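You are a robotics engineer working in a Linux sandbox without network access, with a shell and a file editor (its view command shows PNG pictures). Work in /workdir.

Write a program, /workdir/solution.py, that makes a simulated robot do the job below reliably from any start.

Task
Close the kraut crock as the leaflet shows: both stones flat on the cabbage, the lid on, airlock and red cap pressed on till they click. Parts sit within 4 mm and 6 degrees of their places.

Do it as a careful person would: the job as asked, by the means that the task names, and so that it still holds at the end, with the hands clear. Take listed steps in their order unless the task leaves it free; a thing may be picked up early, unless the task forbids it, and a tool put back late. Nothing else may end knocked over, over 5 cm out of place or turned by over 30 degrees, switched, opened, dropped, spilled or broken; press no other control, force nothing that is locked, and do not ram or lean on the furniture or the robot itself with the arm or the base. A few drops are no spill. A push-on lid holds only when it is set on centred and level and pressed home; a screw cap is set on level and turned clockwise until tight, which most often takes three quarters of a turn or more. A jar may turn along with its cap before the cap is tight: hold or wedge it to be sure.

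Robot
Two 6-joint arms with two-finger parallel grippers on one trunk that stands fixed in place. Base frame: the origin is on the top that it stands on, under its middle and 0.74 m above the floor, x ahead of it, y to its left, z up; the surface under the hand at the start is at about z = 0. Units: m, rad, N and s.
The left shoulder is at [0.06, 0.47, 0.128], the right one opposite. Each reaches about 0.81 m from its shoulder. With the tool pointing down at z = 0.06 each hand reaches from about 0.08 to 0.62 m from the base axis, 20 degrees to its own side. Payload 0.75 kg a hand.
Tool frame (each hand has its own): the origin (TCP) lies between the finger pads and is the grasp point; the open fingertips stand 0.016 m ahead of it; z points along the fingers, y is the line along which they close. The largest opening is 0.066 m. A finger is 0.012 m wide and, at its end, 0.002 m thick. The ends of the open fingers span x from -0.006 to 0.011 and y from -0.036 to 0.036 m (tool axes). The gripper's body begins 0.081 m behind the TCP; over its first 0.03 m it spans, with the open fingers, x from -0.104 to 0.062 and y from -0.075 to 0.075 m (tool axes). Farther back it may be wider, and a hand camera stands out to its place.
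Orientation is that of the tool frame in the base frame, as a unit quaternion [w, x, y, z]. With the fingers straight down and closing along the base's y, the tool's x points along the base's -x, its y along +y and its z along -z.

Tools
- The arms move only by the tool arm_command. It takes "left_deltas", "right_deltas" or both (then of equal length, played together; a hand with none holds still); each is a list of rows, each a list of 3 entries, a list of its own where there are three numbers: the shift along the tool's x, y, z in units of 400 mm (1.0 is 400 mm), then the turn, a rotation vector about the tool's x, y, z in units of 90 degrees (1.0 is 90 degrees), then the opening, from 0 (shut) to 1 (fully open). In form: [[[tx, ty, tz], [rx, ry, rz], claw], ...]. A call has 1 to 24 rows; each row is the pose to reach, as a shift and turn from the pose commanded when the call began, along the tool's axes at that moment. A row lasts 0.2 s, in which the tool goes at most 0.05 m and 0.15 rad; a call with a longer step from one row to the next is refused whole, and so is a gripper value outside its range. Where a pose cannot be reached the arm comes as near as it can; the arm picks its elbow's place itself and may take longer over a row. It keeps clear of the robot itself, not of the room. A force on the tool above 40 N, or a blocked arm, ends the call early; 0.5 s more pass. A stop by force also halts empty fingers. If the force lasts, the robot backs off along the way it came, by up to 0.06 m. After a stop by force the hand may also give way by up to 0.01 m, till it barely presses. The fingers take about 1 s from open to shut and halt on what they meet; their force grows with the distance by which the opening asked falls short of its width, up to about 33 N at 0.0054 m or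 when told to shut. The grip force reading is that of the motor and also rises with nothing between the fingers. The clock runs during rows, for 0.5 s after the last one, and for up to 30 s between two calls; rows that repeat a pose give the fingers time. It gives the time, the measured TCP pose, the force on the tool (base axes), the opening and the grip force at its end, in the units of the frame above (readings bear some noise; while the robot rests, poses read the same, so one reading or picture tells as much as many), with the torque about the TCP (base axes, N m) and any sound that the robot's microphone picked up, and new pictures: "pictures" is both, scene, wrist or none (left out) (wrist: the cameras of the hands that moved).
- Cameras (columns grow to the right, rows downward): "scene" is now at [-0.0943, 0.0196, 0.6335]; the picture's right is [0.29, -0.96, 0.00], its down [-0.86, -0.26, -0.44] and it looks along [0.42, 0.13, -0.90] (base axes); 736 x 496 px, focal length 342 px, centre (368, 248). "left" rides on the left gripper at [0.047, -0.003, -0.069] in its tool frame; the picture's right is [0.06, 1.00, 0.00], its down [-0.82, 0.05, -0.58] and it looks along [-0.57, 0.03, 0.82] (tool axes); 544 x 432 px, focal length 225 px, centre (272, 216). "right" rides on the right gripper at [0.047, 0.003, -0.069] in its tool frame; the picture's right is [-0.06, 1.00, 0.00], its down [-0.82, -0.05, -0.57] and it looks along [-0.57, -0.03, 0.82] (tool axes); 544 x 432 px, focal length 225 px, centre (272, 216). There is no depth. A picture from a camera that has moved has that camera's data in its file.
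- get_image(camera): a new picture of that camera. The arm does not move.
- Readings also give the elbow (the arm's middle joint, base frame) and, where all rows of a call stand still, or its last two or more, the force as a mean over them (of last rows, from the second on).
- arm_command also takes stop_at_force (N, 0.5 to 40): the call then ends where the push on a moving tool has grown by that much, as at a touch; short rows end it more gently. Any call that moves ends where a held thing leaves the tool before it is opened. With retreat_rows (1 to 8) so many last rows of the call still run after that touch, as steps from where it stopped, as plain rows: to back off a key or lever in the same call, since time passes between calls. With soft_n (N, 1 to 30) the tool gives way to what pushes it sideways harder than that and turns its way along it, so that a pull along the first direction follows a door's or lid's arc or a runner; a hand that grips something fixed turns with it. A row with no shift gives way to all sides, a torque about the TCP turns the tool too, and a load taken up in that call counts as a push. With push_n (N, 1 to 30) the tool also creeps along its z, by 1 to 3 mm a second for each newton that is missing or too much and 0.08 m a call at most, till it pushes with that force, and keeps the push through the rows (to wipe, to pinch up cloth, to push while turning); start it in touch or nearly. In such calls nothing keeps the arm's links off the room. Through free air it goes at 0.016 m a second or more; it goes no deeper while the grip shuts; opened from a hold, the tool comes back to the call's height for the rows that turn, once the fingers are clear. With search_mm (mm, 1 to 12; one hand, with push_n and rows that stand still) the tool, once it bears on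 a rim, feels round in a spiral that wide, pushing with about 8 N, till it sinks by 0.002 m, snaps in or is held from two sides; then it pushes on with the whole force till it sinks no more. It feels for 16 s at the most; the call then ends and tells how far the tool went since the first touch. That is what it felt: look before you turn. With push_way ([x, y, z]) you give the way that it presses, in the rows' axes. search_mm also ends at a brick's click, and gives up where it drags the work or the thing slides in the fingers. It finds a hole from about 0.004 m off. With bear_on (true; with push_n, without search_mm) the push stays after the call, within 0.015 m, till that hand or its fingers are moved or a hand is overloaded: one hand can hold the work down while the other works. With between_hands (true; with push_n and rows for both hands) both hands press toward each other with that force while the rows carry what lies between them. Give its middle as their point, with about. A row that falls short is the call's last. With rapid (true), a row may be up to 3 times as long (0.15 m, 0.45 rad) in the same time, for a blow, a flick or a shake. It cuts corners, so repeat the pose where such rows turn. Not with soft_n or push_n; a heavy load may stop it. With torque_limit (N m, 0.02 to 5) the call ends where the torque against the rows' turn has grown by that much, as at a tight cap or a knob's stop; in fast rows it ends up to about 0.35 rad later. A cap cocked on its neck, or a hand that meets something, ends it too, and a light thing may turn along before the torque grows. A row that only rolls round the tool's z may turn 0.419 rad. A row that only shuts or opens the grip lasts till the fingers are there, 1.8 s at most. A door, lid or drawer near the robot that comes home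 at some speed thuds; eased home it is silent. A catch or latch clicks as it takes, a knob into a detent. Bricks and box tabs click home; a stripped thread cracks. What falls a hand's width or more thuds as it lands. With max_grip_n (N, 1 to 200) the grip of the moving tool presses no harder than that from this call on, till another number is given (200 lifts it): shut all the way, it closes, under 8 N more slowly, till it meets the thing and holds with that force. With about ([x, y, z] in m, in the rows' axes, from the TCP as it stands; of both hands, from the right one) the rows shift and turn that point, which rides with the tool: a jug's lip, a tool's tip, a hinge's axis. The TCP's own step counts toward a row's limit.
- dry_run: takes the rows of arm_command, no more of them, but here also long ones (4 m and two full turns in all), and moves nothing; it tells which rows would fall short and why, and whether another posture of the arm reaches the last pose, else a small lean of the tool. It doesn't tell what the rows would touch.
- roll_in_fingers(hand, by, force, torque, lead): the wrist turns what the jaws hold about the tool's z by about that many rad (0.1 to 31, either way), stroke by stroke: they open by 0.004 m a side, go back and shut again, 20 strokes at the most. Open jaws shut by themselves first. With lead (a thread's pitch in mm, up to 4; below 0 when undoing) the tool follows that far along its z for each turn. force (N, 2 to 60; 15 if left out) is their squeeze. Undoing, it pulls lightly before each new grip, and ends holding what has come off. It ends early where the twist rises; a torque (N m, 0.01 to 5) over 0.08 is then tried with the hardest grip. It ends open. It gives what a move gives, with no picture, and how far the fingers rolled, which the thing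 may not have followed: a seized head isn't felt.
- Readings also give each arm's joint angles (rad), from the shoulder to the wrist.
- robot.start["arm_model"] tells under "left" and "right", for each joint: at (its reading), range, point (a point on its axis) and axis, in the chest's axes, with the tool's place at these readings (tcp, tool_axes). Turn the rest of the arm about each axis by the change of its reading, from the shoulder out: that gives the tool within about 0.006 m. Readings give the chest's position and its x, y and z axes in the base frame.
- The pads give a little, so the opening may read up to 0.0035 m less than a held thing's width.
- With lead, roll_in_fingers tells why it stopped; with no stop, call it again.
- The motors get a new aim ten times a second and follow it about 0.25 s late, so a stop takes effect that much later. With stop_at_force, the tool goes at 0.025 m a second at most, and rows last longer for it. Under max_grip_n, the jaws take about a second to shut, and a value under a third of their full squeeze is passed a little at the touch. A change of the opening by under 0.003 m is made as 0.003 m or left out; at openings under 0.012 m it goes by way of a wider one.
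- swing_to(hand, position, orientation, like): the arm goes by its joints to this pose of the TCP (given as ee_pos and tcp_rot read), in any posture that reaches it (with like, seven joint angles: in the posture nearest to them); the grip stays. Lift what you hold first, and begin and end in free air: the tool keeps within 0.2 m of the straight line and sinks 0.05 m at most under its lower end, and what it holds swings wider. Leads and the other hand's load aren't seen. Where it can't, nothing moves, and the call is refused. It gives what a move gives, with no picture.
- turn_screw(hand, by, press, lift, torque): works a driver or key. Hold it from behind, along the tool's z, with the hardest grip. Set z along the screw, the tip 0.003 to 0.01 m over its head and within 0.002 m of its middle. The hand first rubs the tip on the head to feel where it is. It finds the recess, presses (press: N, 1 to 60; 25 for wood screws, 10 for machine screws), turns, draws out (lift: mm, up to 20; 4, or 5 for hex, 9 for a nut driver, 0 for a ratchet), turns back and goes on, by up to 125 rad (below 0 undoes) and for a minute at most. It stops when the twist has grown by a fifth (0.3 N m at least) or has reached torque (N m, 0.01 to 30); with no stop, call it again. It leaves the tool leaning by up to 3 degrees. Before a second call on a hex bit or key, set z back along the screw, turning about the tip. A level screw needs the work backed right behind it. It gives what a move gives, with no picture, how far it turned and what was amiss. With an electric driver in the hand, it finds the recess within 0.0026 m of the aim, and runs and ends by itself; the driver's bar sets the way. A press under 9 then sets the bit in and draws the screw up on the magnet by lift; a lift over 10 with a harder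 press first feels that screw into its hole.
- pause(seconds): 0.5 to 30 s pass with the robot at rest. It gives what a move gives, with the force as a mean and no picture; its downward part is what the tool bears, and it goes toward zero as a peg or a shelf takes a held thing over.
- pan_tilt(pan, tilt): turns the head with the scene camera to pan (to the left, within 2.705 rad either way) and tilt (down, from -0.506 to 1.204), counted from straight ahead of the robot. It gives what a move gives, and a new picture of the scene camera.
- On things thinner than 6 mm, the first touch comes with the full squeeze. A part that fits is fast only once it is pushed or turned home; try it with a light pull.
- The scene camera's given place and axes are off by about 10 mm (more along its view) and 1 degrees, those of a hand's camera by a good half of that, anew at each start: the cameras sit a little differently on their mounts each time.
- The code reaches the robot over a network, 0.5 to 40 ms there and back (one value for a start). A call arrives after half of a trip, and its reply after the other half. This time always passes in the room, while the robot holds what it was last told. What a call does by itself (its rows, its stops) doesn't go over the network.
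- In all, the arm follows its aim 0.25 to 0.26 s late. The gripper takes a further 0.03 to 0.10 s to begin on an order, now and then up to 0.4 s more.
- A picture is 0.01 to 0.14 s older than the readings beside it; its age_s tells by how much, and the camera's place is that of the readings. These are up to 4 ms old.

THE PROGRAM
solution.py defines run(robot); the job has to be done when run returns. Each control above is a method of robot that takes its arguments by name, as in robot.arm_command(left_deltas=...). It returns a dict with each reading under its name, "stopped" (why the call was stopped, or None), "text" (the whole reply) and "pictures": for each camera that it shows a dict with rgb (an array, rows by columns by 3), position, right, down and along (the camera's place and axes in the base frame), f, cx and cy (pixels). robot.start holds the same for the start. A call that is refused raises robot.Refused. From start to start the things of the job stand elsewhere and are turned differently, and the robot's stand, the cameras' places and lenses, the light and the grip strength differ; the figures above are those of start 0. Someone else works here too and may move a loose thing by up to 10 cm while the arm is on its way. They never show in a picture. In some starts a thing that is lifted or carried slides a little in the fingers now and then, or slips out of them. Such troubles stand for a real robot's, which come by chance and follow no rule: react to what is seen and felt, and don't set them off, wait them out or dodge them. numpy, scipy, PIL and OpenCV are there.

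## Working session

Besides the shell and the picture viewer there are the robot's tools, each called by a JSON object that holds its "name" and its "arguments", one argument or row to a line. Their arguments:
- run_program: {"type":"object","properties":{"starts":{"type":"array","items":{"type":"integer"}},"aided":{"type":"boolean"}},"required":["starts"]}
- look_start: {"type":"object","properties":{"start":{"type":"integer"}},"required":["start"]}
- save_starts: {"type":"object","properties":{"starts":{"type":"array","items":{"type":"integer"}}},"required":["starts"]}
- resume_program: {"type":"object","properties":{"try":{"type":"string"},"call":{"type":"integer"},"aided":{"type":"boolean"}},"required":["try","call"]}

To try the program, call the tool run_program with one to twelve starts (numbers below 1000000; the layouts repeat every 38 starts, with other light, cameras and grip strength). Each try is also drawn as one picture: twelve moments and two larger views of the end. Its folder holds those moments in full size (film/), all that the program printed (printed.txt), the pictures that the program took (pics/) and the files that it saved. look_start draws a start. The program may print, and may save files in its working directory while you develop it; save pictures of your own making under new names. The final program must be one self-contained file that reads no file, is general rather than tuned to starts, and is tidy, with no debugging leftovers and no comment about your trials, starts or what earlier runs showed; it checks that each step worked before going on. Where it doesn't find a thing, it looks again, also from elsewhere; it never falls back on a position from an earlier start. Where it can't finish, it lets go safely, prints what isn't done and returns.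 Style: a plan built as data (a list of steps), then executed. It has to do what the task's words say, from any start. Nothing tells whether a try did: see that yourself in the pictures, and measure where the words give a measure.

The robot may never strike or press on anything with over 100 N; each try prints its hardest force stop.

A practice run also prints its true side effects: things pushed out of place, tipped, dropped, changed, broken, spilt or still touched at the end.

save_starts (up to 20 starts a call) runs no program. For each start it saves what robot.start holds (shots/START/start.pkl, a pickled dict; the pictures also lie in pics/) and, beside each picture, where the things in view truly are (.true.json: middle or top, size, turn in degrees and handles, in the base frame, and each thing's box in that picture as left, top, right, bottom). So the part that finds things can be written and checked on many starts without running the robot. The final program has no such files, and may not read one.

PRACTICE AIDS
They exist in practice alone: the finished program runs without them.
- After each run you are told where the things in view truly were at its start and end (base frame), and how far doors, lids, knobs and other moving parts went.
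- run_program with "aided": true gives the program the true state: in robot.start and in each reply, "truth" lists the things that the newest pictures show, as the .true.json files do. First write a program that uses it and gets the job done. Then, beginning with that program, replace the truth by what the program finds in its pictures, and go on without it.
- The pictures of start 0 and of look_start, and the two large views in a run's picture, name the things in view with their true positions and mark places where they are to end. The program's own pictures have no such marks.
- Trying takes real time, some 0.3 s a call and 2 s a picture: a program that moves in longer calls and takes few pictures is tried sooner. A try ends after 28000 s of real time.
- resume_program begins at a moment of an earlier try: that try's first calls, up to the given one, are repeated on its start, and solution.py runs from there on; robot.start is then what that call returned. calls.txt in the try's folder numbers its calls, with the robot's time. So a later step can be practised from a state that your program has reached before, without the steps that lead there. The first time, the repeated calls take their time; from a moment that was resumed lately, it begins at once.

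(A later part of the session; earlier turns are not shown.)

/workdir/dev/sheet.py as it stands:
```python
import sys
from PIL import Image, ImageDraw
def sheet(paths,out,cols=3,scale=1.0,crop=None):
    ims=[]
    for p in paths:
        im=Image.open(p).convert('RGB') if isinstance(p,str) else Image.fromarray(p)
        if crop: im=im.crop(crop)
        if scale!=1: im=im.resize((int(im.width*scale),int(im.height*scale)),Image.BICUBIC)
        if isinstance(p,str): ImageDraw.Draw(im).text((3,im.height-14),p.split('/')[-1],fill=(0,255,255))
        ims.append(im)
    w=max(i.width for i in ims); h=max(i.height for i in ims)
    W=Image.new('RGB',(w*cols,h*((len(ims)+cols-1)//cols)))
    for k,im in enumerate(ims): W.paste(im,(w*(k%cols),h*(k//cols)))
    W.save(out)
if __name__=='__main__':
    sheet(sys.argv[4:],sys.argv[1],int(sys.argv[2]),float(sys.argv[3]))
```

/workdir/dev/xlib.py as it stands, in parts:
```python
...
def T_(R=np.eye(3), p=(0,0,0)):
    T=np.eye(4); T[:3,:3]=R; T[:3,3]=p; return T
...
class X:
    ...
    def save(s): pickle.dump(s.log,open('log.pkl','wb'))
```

```bash
cd /workdir/dev; P=../runs/005_start0/pics; python3 sheet.py /tmp/c.png 3 1 $P/030_left.png $P/031_left.png $P/033_left.png $P/034_left.png $P/048_left.png $P/025_right.png $P/006_right.png $P/012_right.png $P/027_right.png; python3 -c "
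from PIL import Image
a=Image.open('$P/037_left.png').rotate(180).resize((1088,864),Image.BICUBIC); a.save('/tmp/d.png')"; head -8 ../runs/005_start0/printed.txt
```

```text
2 right [0.352 0.06  0.225] [-0.0044 -0.1059  0.0196] [ 0.59  1.01 37.46]
3 right [0.338 0.046 0.175] [ 0.0074 -0.0849  0.0626] [ 0.63  0.9  33.66]
4 right [0.326 0.02  0.213] [ 0.0005  0.0021 -0.0115] [ 0.2   0.54 -0.  ]
5 right [ 0.298 -0.025  0.223] [-0.0003  0.0001  0.0032] [-0.38  0.01 -0.46]
7 right [ 0.284 -0.141  0.159] [ 0.0007 -0.0019  0.0086] [ 0.09 -0.72 -0.39]
8 right [ 0.284 -0.141  0.099] [0.003  0.0021 0.0037] [ 0.09 -0.97 -0.23]
9 right [ 0.291 -0.134  0.064] [-0.0003  0.0006 -0.0007] [-0.1  -0.05 -0.03]
10 right [ 0.272 -0.157  0.075] [-0.0005 -0.0002 -0.0051] [0.41 1.1  0.24]
```

View /tmp/c.png

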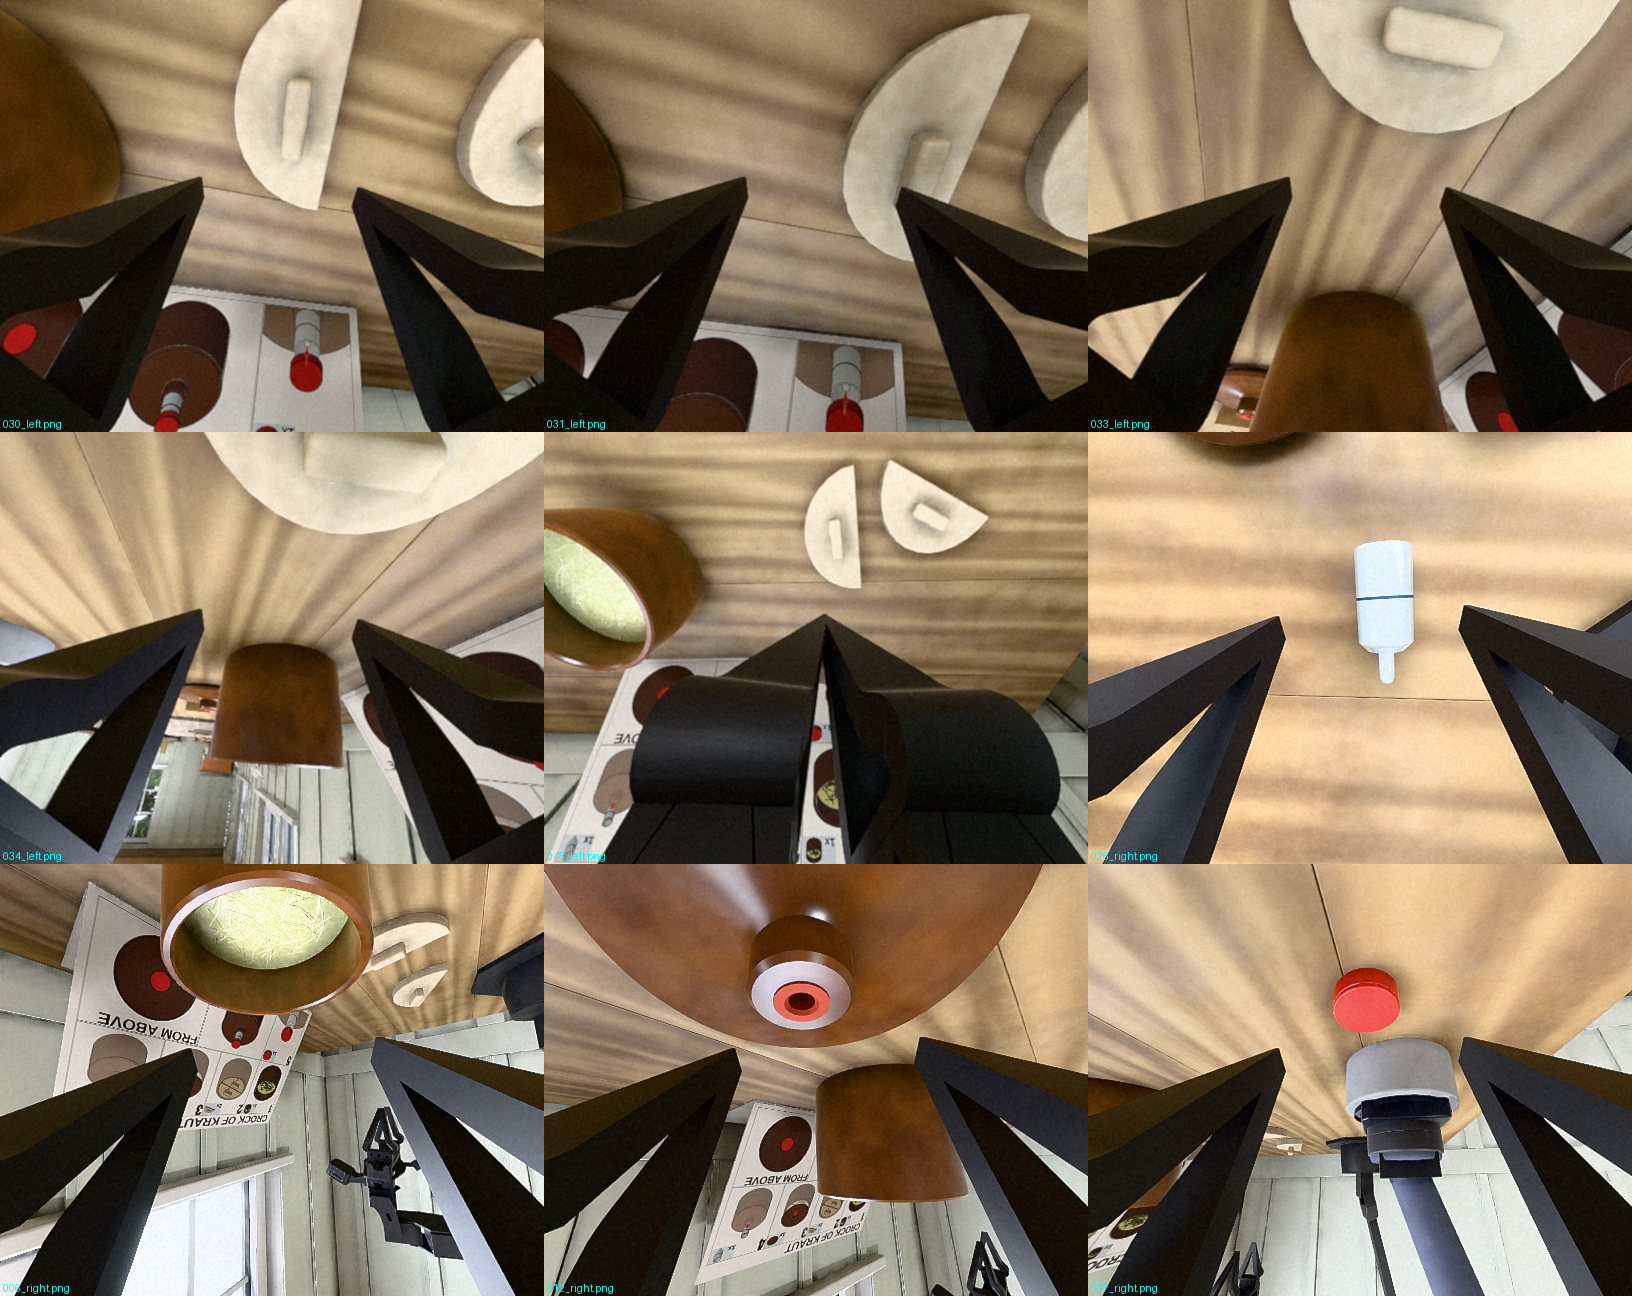

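View /tmp/d.png

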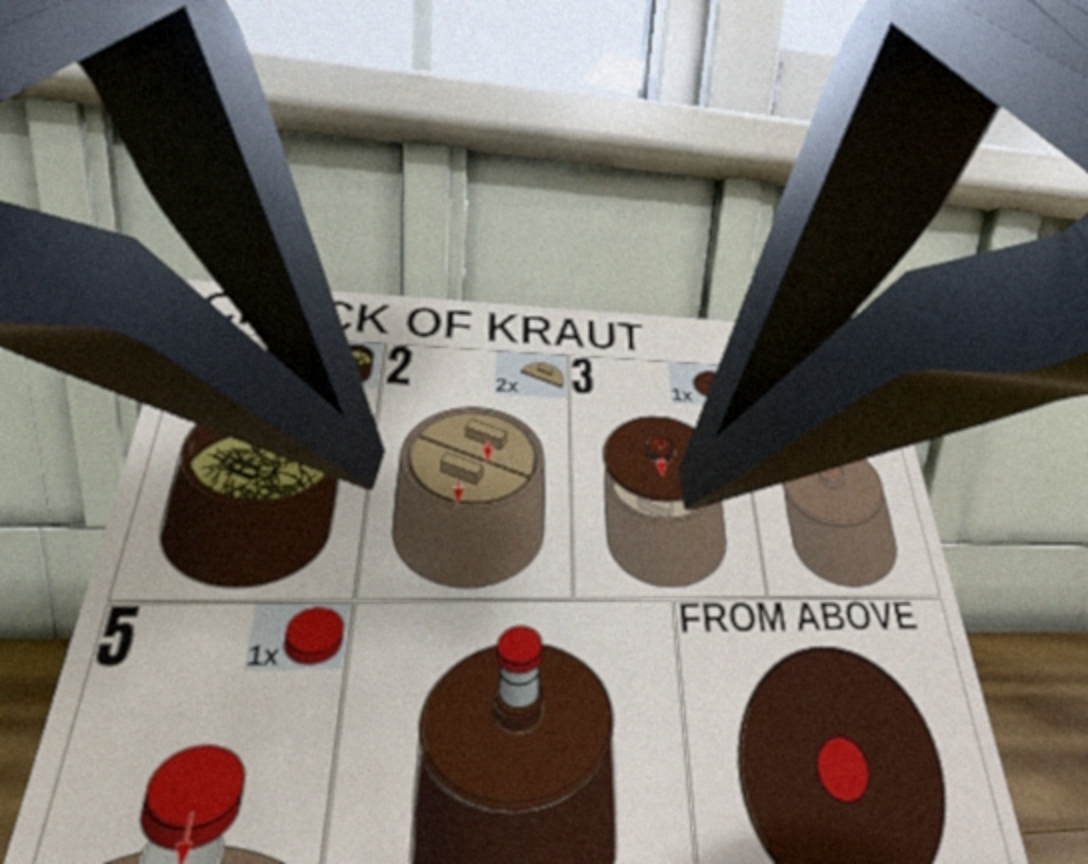

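```bash
cd /workdir/runs/005_start0; head -12 calls.txt; python3 -c "
import pickle,numpy as np
L=pickle.load(open('log.pkl','rb'))
print(len(L))
for i in (1,2,3,4,5): print(i,L[i][0],len(L[i][1].get('right_deltas',[])),[l for l in L[i][2]['text'].split('\n') if not l.startswith(('left','chest','head'))])
print([ (i,list(l[2]['pictures'])) for i,l in enumerate(L) if l[2]['pictures']])
for i in (24,25,26): print(i,[t['centre'] for t in L[i][2]['truth'] if 'stone' in t['name']])
print(L[25][2]['truth'][0])
"; tail -c 600 printed.txt
```

```text
1 1.6 s arm_command
2 2.5 s arm_command
3 3.2 s arm_command
4 5.3 s arm_command
5 6.7 s arm_command
6 8.6 s arm_command
7 10.0 s arm_command
8 11.1 s arm_command
9 12.0 s arm_command
10 13.8 s arm_command
11 14.9 s arm_command
12 16.7 s arm_command
89
1 arm_command 0 ['time_s: 1.6', 'right_ee_pos: [0.3443, -0.0672, 0.2453]', 'right_tcp_rot: [-0.008, -0.005, 1.0, -0.009]', 'right_wrist_force: [0.5, 1.8, 0.5]', 'right_moment: [0.0, -0.04, -0.06]', 'right_opening: 0.0661', 'right_grasp_force: 0.1', 'right_joint angles: [0.955, 0.583, 0.0, 0.651, 0.003, 1.932, 0.944]', 'right_elbow: [0.184, -0.295, 0.346]']
2 arm_command 7 ['time_s: 2.5', 'right_ee_pos: [0.3476, -0.0459, 0.2446]', 'right_tcp_rot: [-0.006, -0.073, 0.997, -0.008]', 'right_wrist_force: [-1.7, -1.1, -0.3]', 'right_moment: [-0.01, -0.01, -0.05]', 'right_opening: 0.0661', 'right_grasp_force: 0.1', 'right_joint angles: [0.976, 0.806, 0.0, 0.236, -0.002, 2.121, 0.829]', 'right_elbow: [0.2039, -0.2569, 0.293]', 'right hand out of reach, approached as far as the arm can: row 2 (row 2: the arm is stretched; short by 0.019 m and 0.122 rad)', "right joints allow a turn about the tool's z of: [2.094, -3.84]"]
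3 arm_command 6 ['time_s: 3.2', 'right_ee_pos: [0.3455, -0.0392, 0.2376]', 'right_tcp_rot: [-0.005, -0.106, 0.994, -0.008]', 'right_wrist_force: [-0.4, -1.6, 0.6]', 'right_moment: [-0.02, -0.01, -0.07]', 'right_opening: 0.0661', 'right_grasp_force: 0.0', 'right_joint angles: [0.986, 0.827, 0.0, 0.22, -0.002, 2.114, 0.771]', 'right_elbow: [0.2042, -0.2521, 0.2872]', 'right hand out of reach, approached as far as the arm can: row 1 (row 1: the arm is stretched; short by 0.012 m and 0.07 rad)', "right joints allow a turn about the tool's z of: [2.269, -3.665]"]
4 arm_command 8 ['time_s: 5.3', 'right_ee_pos: [0.3266, 0.0218, 0.2013]', 'right_tcp_rot: [0.214, -0.465, 0.852, 0.115]', 'right_wrist_force: [2.0, 4.5, 0.1]', 'right_moment: [-0.07, 0.01, -0.04]', 'right_opening: 0.0661', 'right_grasp_force: 0.0', 'right_joint angles: [1.091, 0.377, 0.0, 1.218, -0.051, 1.059, 0.103]', 'right_elbow: [0.137, -0.3233, 0.3849]', "right joints allow a turn about the tool's z of: [2.967, -3.142]"]
5 arm_command 4 ['time_s: 6.7', 'right_ee_pos: [0.2974, -0.0244, 0.2257]', 'right_tcp_rot: [0.341, -0.446, 0.806, 0.188]', 'right_wrist_force: [2.3, 3.9, 0.1]', 'right_moment: [-0.04, -0.01, -0.03]', 'right_opening: 0.0661', 'right_grasp_force: 0.1', 'right_joint angles: [1.11, 0.03, 0.0, 1.747, -0.136, 0.572, 0.183]', 'right_elbow: [0.0902, -0.409, 0.426]', "right joints allow a turn about the tool's z of: [2.793, -3.142]"]
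[(0, ['scene', 'right', 'left']), (2, ['right']), (3, ['right']), (4, ['right']), (5, ['scene', 'right']), (7, ['right']), (8, ['right']), (9, ['right']), (10, ['right']), (11, ['right']), (13, ['right']), (14, ['right']), (15, ['right']), (16, ['right']), (17, ['right']), (18, ['right']), (19, ['right']), (20, ['right']), (22, ['scene', 'right']), (24, ['left']), (25, ['left']), (26, ['left']), (27, ['left']), (28, ['left']), (30, ['left']), (31, ['left']), (34, ['scene', 'left']), (36, ['scene', 'left']), (38, ['scene', 'left']), (40, ['scene', 'left'])]
24 [[0.283, 0.25, 0.017], [0.26, 0.419, 0.017]]
25 [[0.283, 0.25, 0.017], [0.26, 0.419, 0.017]]
26 [[0.286, 0.299, 0.017], [0.26, 0.419, 0.017]]
{'name': 'kraut crock', 'centre': [0.352, 0.06, 0.063], 'size': [0.158, 0.158, 0.125], 'yaw': 107.0, 'tilt': 0, 'foot_top_z': [0.0, 0.125]}
3]]
1 1 [[0.2, 0.4, 0.0], [1.1, 1.4, 0.5], [0.2, 0.3, 0.0], [0.3, 0.9, -0.2], [0.2, -0.1, 0.0], [0.6, 0.6, 0.2], [0.6, 1.2, 0.0], [0.0, 0.0, 0.0]]
1 -1 [[0.2, 0.5, -0.1], [0.1, 0.0, 0.0], [0.0, 0.0, 0.0], [0.0, 0.0, 0.0], [0.0, 0.0, 0.0], [0.2, -0.3, -0.2], [-0.5, -1.7, -0.1], [0.0, -0.1, -0.1]]
2 1 [[0.0, 0.0, 0.0], [0.2, -0.3, 0.0], [1.0, -1.0, -0.1], [0.2, -0.2, 0.0], [0.5, -0.2, -0.3], [-0.4, -0.2, -2.1], [-0.4, 0.0, -1.4], [0.2, 0.0, -0.9]]
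2 -1 [[-0.2, -0.3, 0.0], [-0.5, 0.0, 0.0], [-0.5, 0.4, 0.0], [-0.1, 0.4, 0.5], [-0.1, 0.1, 0.4], [-0.2, 0.0, 1.4], [-0.1, 0.1, 0.5], [0.1, 0.1, 1.5]]
```

```bash
cd /workdir/dev
cat > vlib.py <<'EOF'
import numpy as np, cv2, pickle
from xlib import *
from sheet import sheet
def camT(p):
    R=np.array([p['right'],p['down'],p['along']]).T
    u,_,vt=np.linalg.svd(R); return T_(u@vt,p['position'])
def proj(p,T,P):
    Q=(np.asarray(P)-T[:3,3])@T[:3,:3]
    z=np.where(Q[...,2]>0.005,Q[...,2],np.nan)
    return np.stack([p['cx']+p['f']*Q[...,0]/z,p['cy']+p['f']*Q[...,1]/z],-1)
def circ(c,r,z,n=120):
    a=np.linspace(0,2*np.pi,n,endpoint=False); return np.stack([c[0]+r*np.cos(a),c[1]+r*np.sin(a),z+0*a],-1)
def dots(im,uv,col=(0,255,255),s=1):
    for u,v in uv:
        if np.isfinite(u) and abs(u)<3000 and abs(v)<3000: cv2.circle(im,(int(u*s),int(v*s)),1,col,-1)
EOF
cat > t1.py <<'EOF'
from vlib import *
L=pickle.load(open('../runs/005_start0/log.pkl','rb'))
ims=[]
for i in (0,4,7,11,14,24):
    h='right' if i<24 else 'left'
    p=L[i][2]['pictures'][h]; T=camT(p); im=p['rgb'].copy()
    dots(im,proj(p,T,circ((.352,.06),.079,.125))); dots(im,proj(p,T,circ((.352,.06),.079,0)))
    dots(im,proj(p,T,circ((.272,-.157),.079,.012))); dots(im,proj(p,T,circ((.272,-.157),.01,.039,20)))
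    dots(im,proj(p,T,circ((.026,-.097),.0195,.014,20)))
    ims.append(im)
sheet(ims,'/tmp/a.png',3)
from PIL import Image
def crop(i,h,box,s): return np.array(Image.fromarray(L[i][2]['pictures'][h]['rgb']).crop(box).resize(((box[2]-box[0])*s,(box[3]-box[1])*s),Image.BICUBIC))
sheet([crop(10,'right',(190,40,330,180),4),crop(15,'right',(260,20,400,160),4),crop(22,'right',(210,70,350,210),4),crop(4,'right',(100,60,240,200),4),crop(11,'right',(100,0,240,140),4),crop(13,'right',(300,130,440,270),4)],'/tmp/b.png',3)
EOF
python3 t1.py
```

```text
(no output)
```

View /tmp/a.png

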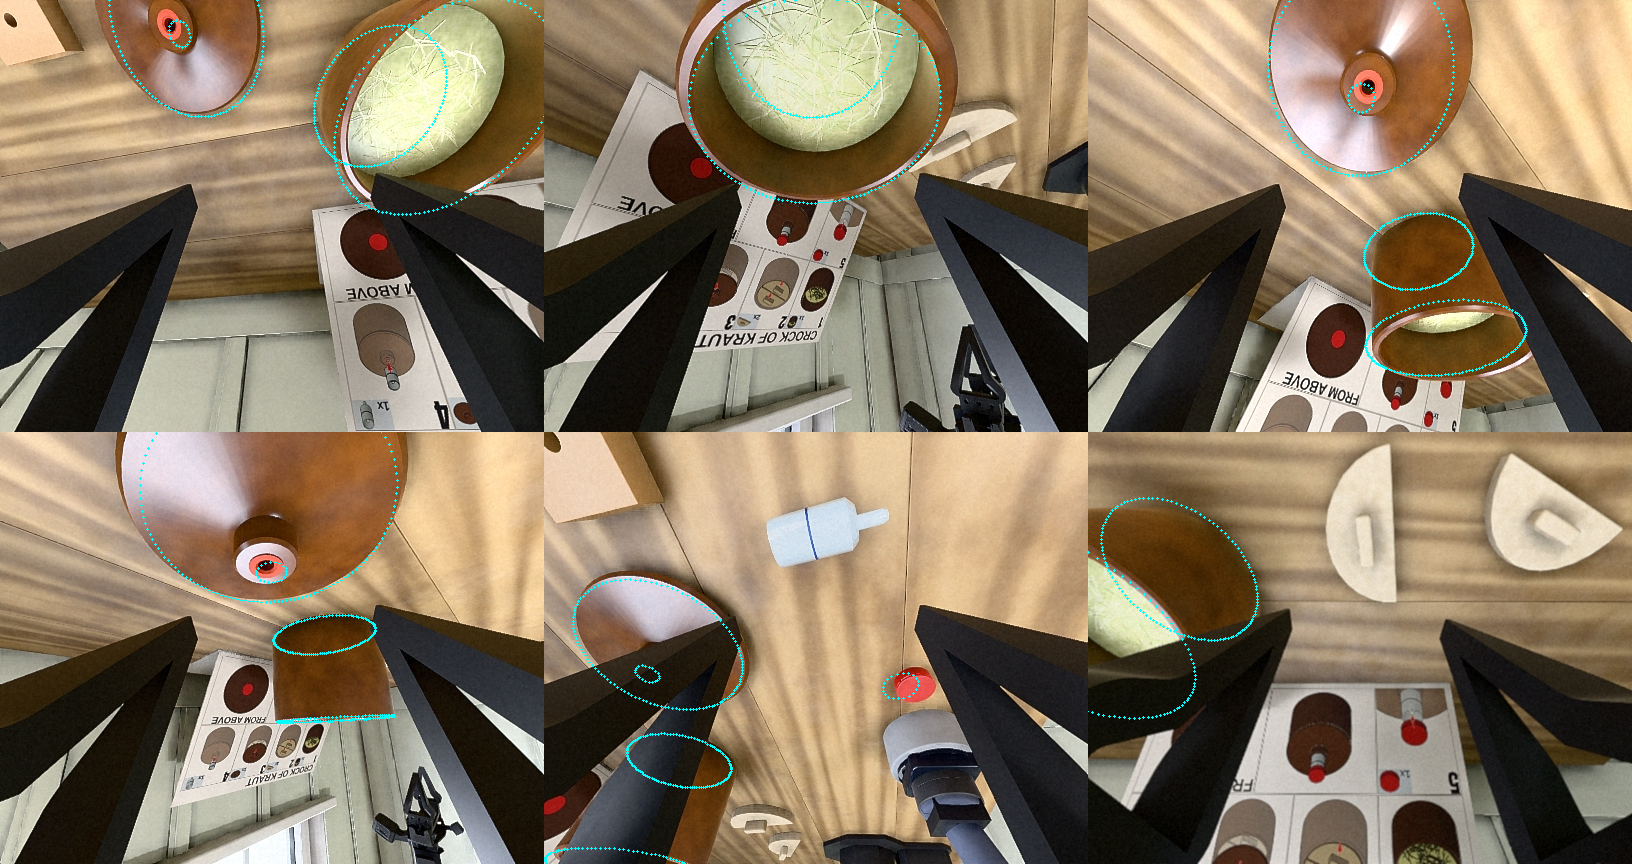

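View /tmp/b.png

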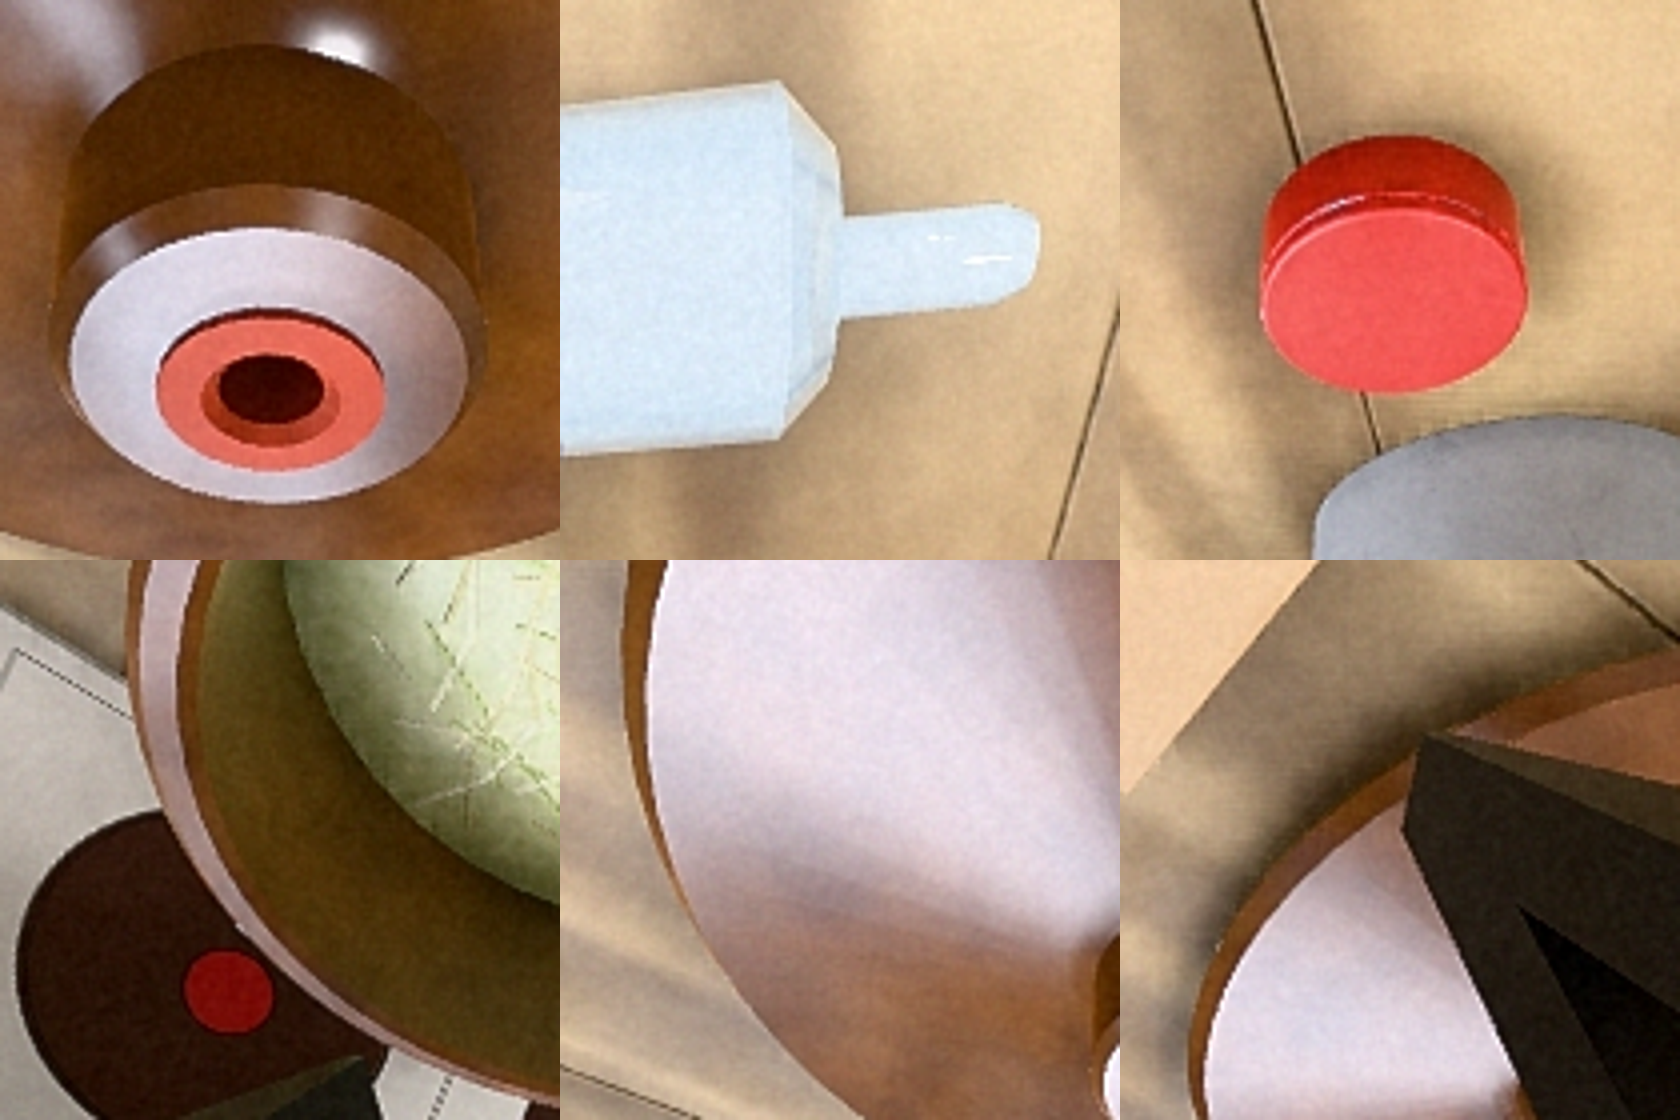

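```bash
mkdir -p /workdir/dev/src && cd /workdir/dev && cat > src/a_base.py <<'EOF'
import cv2
import numpy as np
from scipy.spatial.transform import Rotation

EX, EY, EZ = np.eye(3)
DEG = np.pi / 180
MM = 0.001


# ---------------------------------------------------------------- geometry

def rot(vector):
    return cv2.Rodrigues(np.asarray(vector, float).reshape(3, 1))[0]


def rotvec(matrix):
    return Rotation.from_matrix(matrix).as_rotvec()


def pose(rotation=None, place=(0, 0, 0)):
    out = np.eye(4)
    if rotation is not None:
        out[:3, :3] = rotation
    out[:3, 3] = place
    return out


def inv(frame):
    return pose(frame[:3, :3].T, -frame[:3, :3].T @ frame[:3, 3])


def apply(frame, points):
    return np.asarray(points) @ frame[:3, :3].T + frame[:3, 3]


def nudged(frame, twist):
    """The frame shifted by twist[:3] and turned about its own origin by twist[3:] (outer axes)."""
    return pose(rot(twist[3:]) @ frame[:3, :3], frame[:3, 3] + twist[:3])


def shifted(frame, offset):
    return pose(frame[:3, :3], frame[:3, 3] + offset)


def twist_between(start, end):
    return np.r_[end[:3, 3] - start[:3, 3], rotvec(end[:3, :3] @ start[:3, :3].T)]


def norm(vector):
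    return float(np.linalg.norm(vector))


def unit(vectors):
    return vectors / (np.linalg.norm(vectors, axis=-1, keepdims=True) + 1e-12)


def heading(angle):
    return np.array([np.cos(angle), np.sin(angle), 0.0])


def bearing(vector):
    return float(np.arctan2(vector[1], vector[0]))


def wrapped(angle):
    return (angle + np.pi) % (2 * np.pi) - np.pi


def tilt_of(frame):
    return float(np.arccos(np.clip(frame[2, 2], -1, 1)))

EOF
cat > fit0.py <<'EOF'
import sys; sys.path.insert(0,'src')
from a_base import *
from vlib import camT, sheet, dots, pickle
class Lathe:
    def __init__(s, profile, rings, walls):
        s.profile=np.array(profile,float)*MM; s.rings=rings; s.walls=walls
        s.cell=0.25*MM; s.lo=s.profile[:,1].min()-MM
        w,h=int(s.profile[:,0].max()/s.cell)+6,int((s.profile[:,1].max()-s.lo)/s.cell)+6
        g=np.zeros((h,w),np.uint8)
        cv2.fillPoly(g,[np.round((s.profile-[0,s.lo])/s.cell*16).astype(np.int32)],1,shift=4)
        s.grid=cv2.erode(g,np.ones((3,3),np.uint8)).astype(bool)
    def inside(s,P):
        i=np.clip((P[...,2]-s.lo)/s.cell+0.5,0,s.grid.shape[0]-1).astype(int)
        j=np.minimum(np.hypot(P[...,0],P[...,1])/s.cell+0.5,s.grid.shape[1]-1).astype(int)
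        return s.grid[i,j]
    def edges(s,eye,f):
        P,Tn,I=[],[],[]
        for k in s.rings:
            r,z=s.profile[k]; n=int(np.clip(2*np.pi*r*f/norm(eye-[0,0,z])/5,16,140))
            a=np.arange(n)*2*np.pi/n
            P.append(np.c_[r*np.cos(a),r*np.sin(a),z+0*a]); Tn.append(np.c_[-np.sin(a),np.cos(a),0*a]); I.append(np.c_[np.full(n,k),np.zeros(n)])
        for k in s.walls:
            (r0,z0),(r1,z1)=s.profile[k],s.profile[k+1]
            c=(r0+(r1-r0)*(eye[2]-z0)/(z1-z0))/max(np.hypot(*eye[:2]),1e-9)
            if abs(c)>=1: continue
            n=int(np.clip(abs(z1-z0)*f/norm(eye-[0,0,z0])/5,2,30)); t=(np.arange(n)+.5)/n
            for sg in (1,-1):
                u=heading(bearing(eye)+sg*np.arccos(c)); A,B=u*r0+EZ*z0,u*r1+EZ*z1
                P.append(A+t[:,None]*(B-A)); Tn.append(np.tile(unit(B-A),(n,1))); I.append(np.c_[np.full(n,k),t])
        return np.vstack(P),np.vstack(Tn),np.vstack(I)
STEPS=np.r_[np.geomspace(0.6,8,10),np.arange(10,330,3.)]*MM
def hidden(shape,P,eye):
    d=eye-P; L=np.linalg.norm(d,axis=1,keepdims=True)
    Q=P[:,None]+(d/L)[:,None]*np.minimum(STEPS[None],L)[...,None]
    return shape.inside(Q).any(1)
class View:
    def __init__(s,p,hand=True):
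        s.rgb=p['rgb']; s.f=p['f']; s.c=np.array([p['cx'],p['cy']])-0.5; s.T=camT(p)
        im=cv2.GaussianBlur(s.rgb.astype(np.float32),(0,0),0.7)
        y=im.mean(2); s.level=cv2.GaussianBlur(y,(0,0),4)+40
        s.tone=np.dstack([y,(im[...,0]-im[...,1])*1.2,(im[...,1]-im[...,2])*1.0])
        s.mask=np.zeros(y.shape,bool)
        if hand:
            d=((im.max(2)<95)&((im[...,0]-im[...,2])<28)).astype(np.uint8); d[:165]=0
            d=cv2.morphologyEx(d,cv2.MORPH_OPEN,np.ones((5,5),np.uint8))
            s.mask=cv2.dilate(d,np.ones((11,11),np.uint8))>0
    def px(s,Q): return s.c+s.f*Q[...,:2]/np.maximum(Q[...,2:],1e-3)
    def ok(s,uv):
        h,w=s.mask.shape; k=(uv[:,0]>3)&(uv[:,0]<w-4)&(uv[:,1]>3)&(uv[:,1]<h-4)
        k[k]=~s.mask[uv[k,1].astype(int),uv[k,0].astype(int)]; return k
    def profile(s,uv,n,reach):
        o=np.arange(-reach-1,reach+1.01,0.5); t=np.c_[-n[:,1],n[:,0]]; acc=0
        for a in (-1.5,0,1.5):
            m=(uv[:,None]+n[:,None]*o[None,:,None]+a*t[:,None]).astype(np.float32)
            acc=acc+cv2.remap(s.tone,m[...,0],m[...,1],cv2.INTER_LINEAR,borderMode=cv2.BORDER_REPLICATE)/3
        g=np.linalg.norm(acc[:,2:]-acc[:,:-2],axis=2)/s.level[uv[:,1].astype(int),uv[:,0].astype(int)][:,None]
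        return o[1:-1],g
    def find(s,uv,n,reach,sig):
        o,g=s.profile(uv,n,reach)
        pk=(g[:,1:-1]>g[:,:-2])&(g[:,1:-1]>=g[:,2:])
        sc=np.where(pk,np.tanh(g[:,1:-1]/0.1)*np.exp(-0.5*(o[1:-1]/sig)**2),0); j=sc.argmax(1)+1; i=np.arange(len(j))
        a,b,c=g[i,j-1],g[i,j],g[i,j+1]
        off=o[j]+0.25*np.clip((a-c)/(a-2*b+c-1e-9),-1,1)
        return off,np.where(sc.max(1)>0,np.clip((b-0.015)/0.05,0,1),0)
def samples(v,Tc,things):
    out=[]
    for name,(sh,To) in things.items():
        Toc=inv(To)@Tc; eye=Toc[:3,3]
        P,Tn,I=sh.edges(eye,v.f); W=apply(To,P); Q=apply(inv(Tc),W); uv=v.px(Q)
        k=v.ok(uv)&(Q[:,2]>0.02); P,Tn,I,W,uv=P[k],Tn[k],I[k],W[k],uv[k]
        if not len(P): continue
        k=np.ones(len(P),bool)
        for n2,(s2,T2) in things.items(): k&=~hidden(s2,apply(inv(T2),W),apply(inv(T2),Tc[:3,3]))
        P,Tn,I,W,uv=P[k],Tn[k],I[k],W[k],uv[k]
        if not len(P): continue
        t=unit(v.px(apply(inv(Tc),apply(To,P+1e-4*Tn)))-uv)
        out.append(dict(name=name,P=P,W=W,I=I,uv=uv,n=np.c_[t[:,1],-t[:,0]]))
    return out
def campose(v,things,Tc,sched=(24,16,12,8,6,4,3,2,2,1.5,1.5),prior=(0.012,0.05)):
    T0=Tc.copy(); Li=np.diag([1/prior[0]**2]*3+[1/prior[1]**2]*3)
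    for reach in sched:
        S=samples(v,Tc,things)
        W,uv,n=[np.vstack([s[k] for s in S]) for k in ('W','uv','n')]
        off,w=v.find(uv,n,reach,reach*0.7); tgt=uv+n*off[:,None]
        for it in range(4):
            res=lambda T:((v.px(apply(inv(T),W))-tgt)*n).sum(1)
            r=res(Tc); J=np.array([(res(nudged(Tc,e*1e-5))-r)/1e-5 for e in np.eye(6)]).T
            sg=max(0.35,reach/(3+it)); ww=w/(1+(r/sg)**2)**2/sg**2/4
            H=J.T@(J*ww[:,None]); d=np.linalg.solve(H+Li,-J.T@(ww*r)+Li@twist_between(Tc,T0)); Tc=nudged(Tc,d)
    return Tc,(w*(abs(r)<0.7)).sum()/len(r),np.linalg.inv(H+Li)
def overlay(v,Tc,things,s=1):
    im=cv2.resize(v.rgb,None,fx=s,fy=s,interpolation=cv2.INTER_CUBIC)
    for q in samples(v,Tc,things):
        for u,w in (q['uv']+0.5)*s: cv2.circle(im,(int(u),int(w)),1,(0,255,255),-1)
    return im
EOF
cat > t2.py <<'EOF'
from fit0 import *
L=pickle.load(open('../runs/005_start0/log.pkl','rb'))
crock=Lathe([(0,0),(75,0),(79,6),(79,122),(77,125),(73,125),(71,122),(71,70),(0,70)],[2,3,6],[2])
lid=Lathe([(0,0),(69,0),(69,7),(79,7),(79,11),(19,20),(19,36),(16.5,38),(9.5,38),(9.5,39),(6,39),(4.5,37.5),(4.5,20),(0,20)],[3,4,7,9],[5])
cap=Lathe([(0,0),(19.5,0),(19.5,12.5),(18.5,14),(0,14)],[1,3],[1])
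things={'crock':(crock,pose(None,(.352,.06,0))),'lid':(lid,pose(None,(.272,-.157,0))),'cap':(cap,pose(None,(.026,-.097,0)))}
ims=[];out={}
rng=np.random.default_rng(0)
for i in (0,2,3,4,5,7,8,9,10,11):
    v=View(L[i][2]['pictures']['right'])
    c=[campose(v,things,nudged(v.T,np.r_[rng.normal(size=3)*.005+[0,0,-.008],rng.normal(size=3)*.02])) for k in range(6)]
    Tc,q,C=max(c,key=lambda c:c[1]); out[i]=Tc
    d=twist_between(v.T,Tc); print(i,np.round(d[:3]/MM,1),np.round(d[3:]/DEG,2),round(q,2))
    ims.append(overlay(v,Tc,things))
pickle.dump(out,open('/tmp/cams.pkl','wb'))
sheet([ims[k] for k in (1,3,4,5,8,9)],'/tmp/a.png',3)
EOF
time python3 t2.py
```

```text
0 [  0.4   3.3 -15. ] [-0.35 -2.04 -1.57] 0.64
2 [  1.8   4.7 -15.2] [-0.23 -1.68 -1.64] 0.67
3 [ -8.1  -4.1 -12.5] [ 1.59 -2.88 -0.91] 0.42
4 [ 7.   1.1 -9.6] [ 1.35  1.1  -1.35] 0.36
5 [  4.3   6.1 -16.2] [ 2.76 -1.05  0.15] 0.5
7 [  2.4   4.7 -13.3] [-0.55 -2.38 -0.83] 0.71
8 [ -3.5   0.2 -13.9] [ 0.82 -3.78 -0.89] 0.54
9 [ -2.2   2.6 -14.6] [ 0.23 -3.46 -0.74] 0.49
10 [ 0.4  8.4 -9.2] [ 0.64 -1.2  -0.02] 0.56
11 [ 7.6 10.1 -5.2] [-0.07  0.26  0.45] 0.61
real	0m5.992s
user	0m5.974s
sys	0m0.125s
```

View /tmp/a.png

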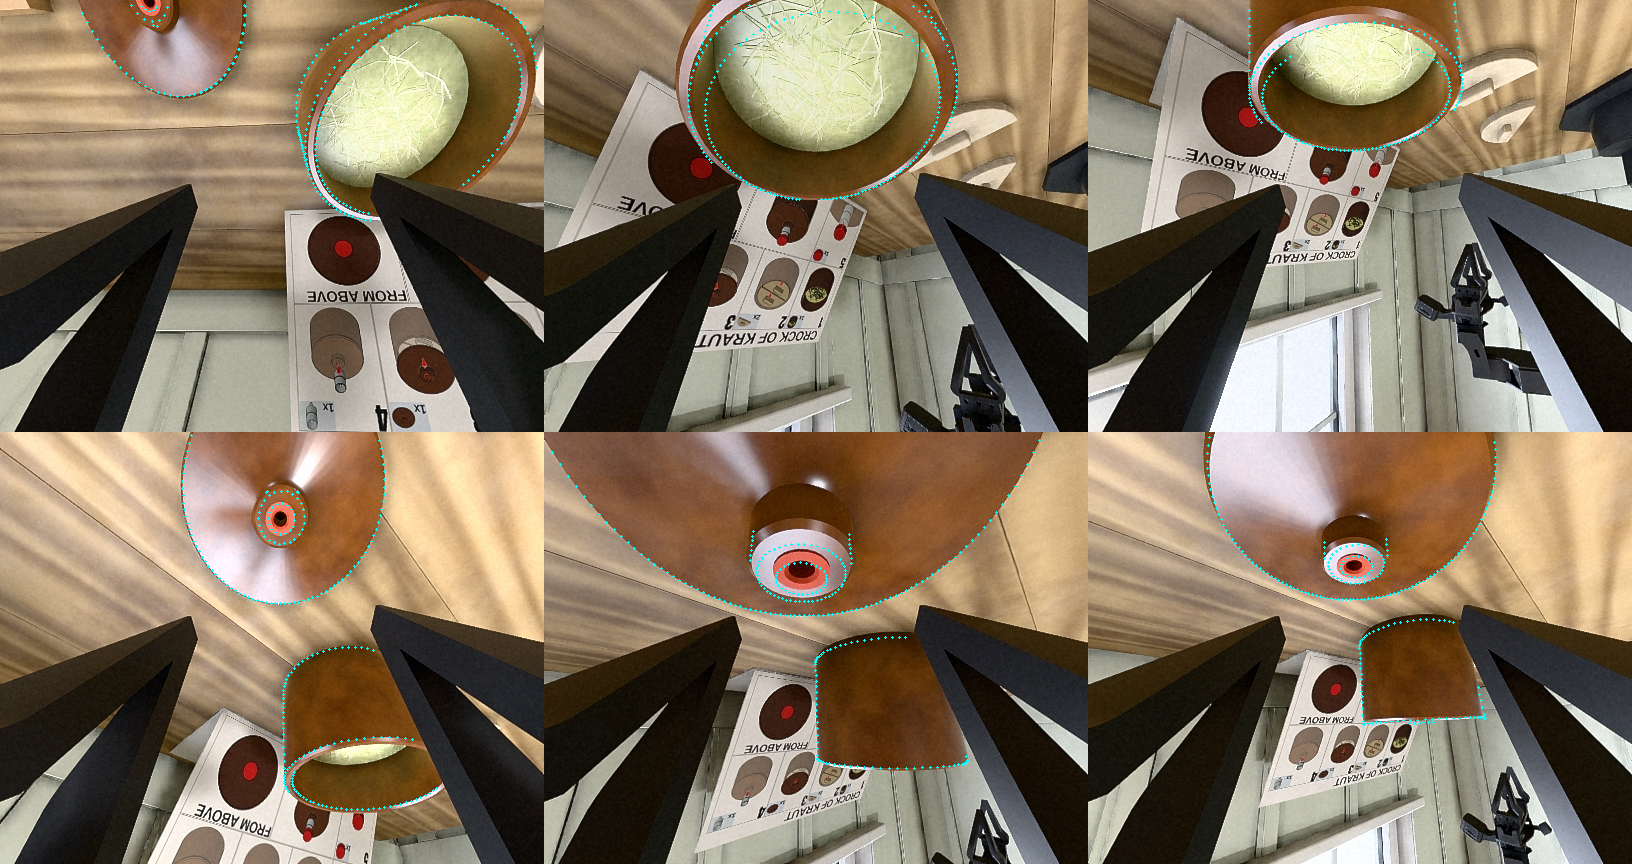

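```bash
cd /workdir/dev && cat > bundle.py <<'EOF'
from fit0 import *
def multistart(v,things,T0,n=20,sp=(.006,.03),sched=(16,10,6,4,3,2,1.5),seed=0):
    rng=np.random.default_rng(seed); c=[]
    for k in range(n):
        try: c.append(campose(v,things,nudged(T0,np.r_[rng.normal(size=3)*sp[0],rng.normal(size=3)*sp[1]]*(k>0)),sched=sched[(k%3):]))
        except (ValueError,np.linalg.LinAlgError): pass
    return max(c,key=lambda c:c[1])
def bundle(views,cams,make,par,free,sched=(3,3,2,2,1.5,1.5,1.5),verbose=True):
    """make(par)->things ; shapes need .point(I,P,eye)"""
    par=dict(par); cams=list(cams); nf=len(free)
    for reach in sched:
        th=make(par); th2=[make({**par,k:par[k]+0.02}) for k in free]
        N=nf+6*len(views); data=[]
        for v,Tc in zip(views,cams):
            S=samples(v,Tc,th); W,uv,n=[np.vstack([s[k] for s in S]) for k in ('W','uv','n')]
            off,w=v.find(uv,n,reach,reach*0.7)
            f=lambda T,W:((v.px(apply(inv(T),W))-uv)*n).sum(1)
            Jc=np.array([f(nudged(Tc,e*1e-5),W)/1e-5 for e in np.eye(6)]).T
            Js=np.zeros((len(W),nf))
            for j,t2 in enumerate(th2):
                W2=np.vstack([apply(t2[s['name']][1],s['P']+point(t2[s['name']][0],s)-point(th[s['name']][0],s)) for s in S]); Js[:,j]=f(Tc,W2)/0.02
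            data.append((off,w,Js,Jc))
        d=np.zeros(N)
        for it in range(6):
            H=np.diag(np.r_[np.full(nf,1/2.**2),np.tile([1/.02**2]*3+[1/.1**2]*3,len(views))]); g=np.zeros(N); q=[]
            for k,(off,w,Js,Jc) in enumerate(data):
                idx=np.r_[np.arange(nf),nf+6*k+np.arange(6)]; J=np.c_[Js,Jc]; r=off-J@d[idx]
                sg=max(.35,reach/(1.5+it)); ww=w/(1+(r/sg)**2)**2/sg**2
                H[np.ix_(idx,idx)]+=J.T@(J*ww[:,None]); g[idx]+=J.T@(ww*off); q.append((w*(abs(r)<.6)).mean())
            d=np.linalg.solve(H,g)
        for j,k in enumerate(free): par[k]+=d[j]
        cams=[nudged(T,d[nf+6*k:nf+6*k+6]) for k,T in enumerate(cams)]
    sd=np.sqrt(np.diag(np.linalg.inv(H)))
    if verbose: print(' '.join(f'{k}={par[k]:.2f}({sd[j]:.2f})' for j,k in enumerate(free))); print('q',np.round(q,2))
    return par,cams
def point(sh,s):
    if hasattr(sh,'point'): return sh.point(s)
    k=s['I'][:,0].astype(int); t=s['I'][:,1:2]; rz=sh.profile[k]*(1-t)+sh.profile[np.minimum(k+1,len(sh.profile)-1)]*t
    u=unit(s['P']*[1,1,0]); return u*rz[:,:1]+EZ*rz[:,1:]
def zoom(v,Tc,things,c,half,size=540):
    s=size/(2*half); M=np.array([[s,0,size/2-s*c[0]],[0,s,size/2-s*c[1]]])
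    im=cv2.warpAffine(v.rgb,M,(size,size),flags=cv2.INTER_CUBIC)
    for q in samples(v,Tc,things):
        for u,w in q['uv']@M[:,:2].T+M[:,2]: cv2.circle(im,(int(round(u)),int(round(w))),2,(0,255,255),-1)
    return im
EOF
cat > t3.py <<'EOF'
from bundle import *
L=pickle.load(open('../runs/005_start0/log.pkl','rb'))
def mk(p):
    g=lambda k:p[k]
    lid=Lathe([(0,0),(69,0),(69,p['ze0']),(p['re0'],p['ze0']),(p['re1'],p['ze1']),(p['rk'],p['zk0']),(p['rk'],p['zk1']),(p['rt'],p['zt']),(p['rg'],p['zt']),(p['rg'],39),(p['rc'],39),(p['rh'],p['zh']),(p['rh'],20),(0,20)],[3,4,5,6,7,9,10,11],[5])
    return {'lid':(lid,pose(None,(.272,-.157,0)))}
par=dict(ze0=7,re0=79,re1=79,ze1=11,rk=19,zk0=20,zk1=36,rt=16.5,zt=38,rg=9.5,rc=6,rh=4.5,zh=37.5)
ids=[7,8,9,10,11,16]
V=[View(L[i][2]['pictures']['right']) for i in ids]
cams=[multistart(v,mk(par),shifted(v.T,[0,.004,-.014]),30)[0] for v in V]
free=[k for k in par if k!='re0']
for rep in range(3):
    par,cams=bundle(V,cams,mk,par,free)
    cams=[multistart(v,mk(par),T,8,(.002,.01),(6,4,3,2,1.5,1.5))[0] for v,T in zip(V,cams)]
for i,v,T in zip(ids,V,cams):
    d=twist_between(v.T,T); print(i,np.round(d[:3]/MM,1),np.round(d[3:]/DEG,2))
c=lambda v,T:v.px(apply(inv(T),np.array([.272,-.157,.03])))
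sheet([zoom(V[k],cams[k],mk(par),c(V[k],cams[k]),h) for k,h in ((0,110),(2,80),(3,70),(4,150),(4,50),(5,110))],'/tmp/a.png',3)
EOF
time python3 t3.py
```

```text
ze0=6.95(0.18) re1=77.63(0.09) ze1=14.37(0.07) rk=20.13(0.03) zk0=20.67(0.07) zk1=35.78(0.04) rt=18.11(0.03) zt=37.77(0.04) rg=10.55(0.02) rc=6.44(0.02) rh=4.84(0.02) zh=37.52(0.05)
q [0.89 0.85 0.87 0.94 0.87 0.86]
ze0=4.99(0.86) re1=79.34(0.66) ze1=13.82(0.22) rk=20.57(0.17) zk0=20.27(0.17) zk1=35.70(0.05) rt=18.51(0.16) zt=37.74(0.04) rg=10.78(0.09) rc=6.58(0.06) rh=4.94(0.05) zh=37.48(0.06)
q [0.87 0.85 0.87 0.95 0.9  0.87]
ze0=4.29(0.89) re1=79.89(0.67) ze1=13.65(0.22) rk=20.72(0.18) zk0=20.15(0.17) zk1=35.69(0.05) rt=18.64(0.16) zt=37.74(0.04) rg=10.86(0.09) rc=6.62(0.06) rh=4.98(0.05) zh=37.48(0.06)
q [0.89 0.85 0.87 0.95 0.89 0.87]
7 [-0.7  4.8 -8.3] [-0.81 -3.37  3.5 ]
8 [ 0.7  4.9 -8.6] [-0.57 -2.46 -1.44]
9 [  0.8   4.7 -10.3] [-0.47 -2.36 -1.4 ]
10 [ 2.6  6.4 -5.2] [ 0.48 -0.97  2.35]
11 [ 3.9  4.1 -3.4] [ 0.42 -1.13  2.28]
16 [-10.2   3.2  -9.6] [ 0.44 -1.34 -1.69]
real	0m8.176s
user	0m8.273s
sys	0m0.096s
```

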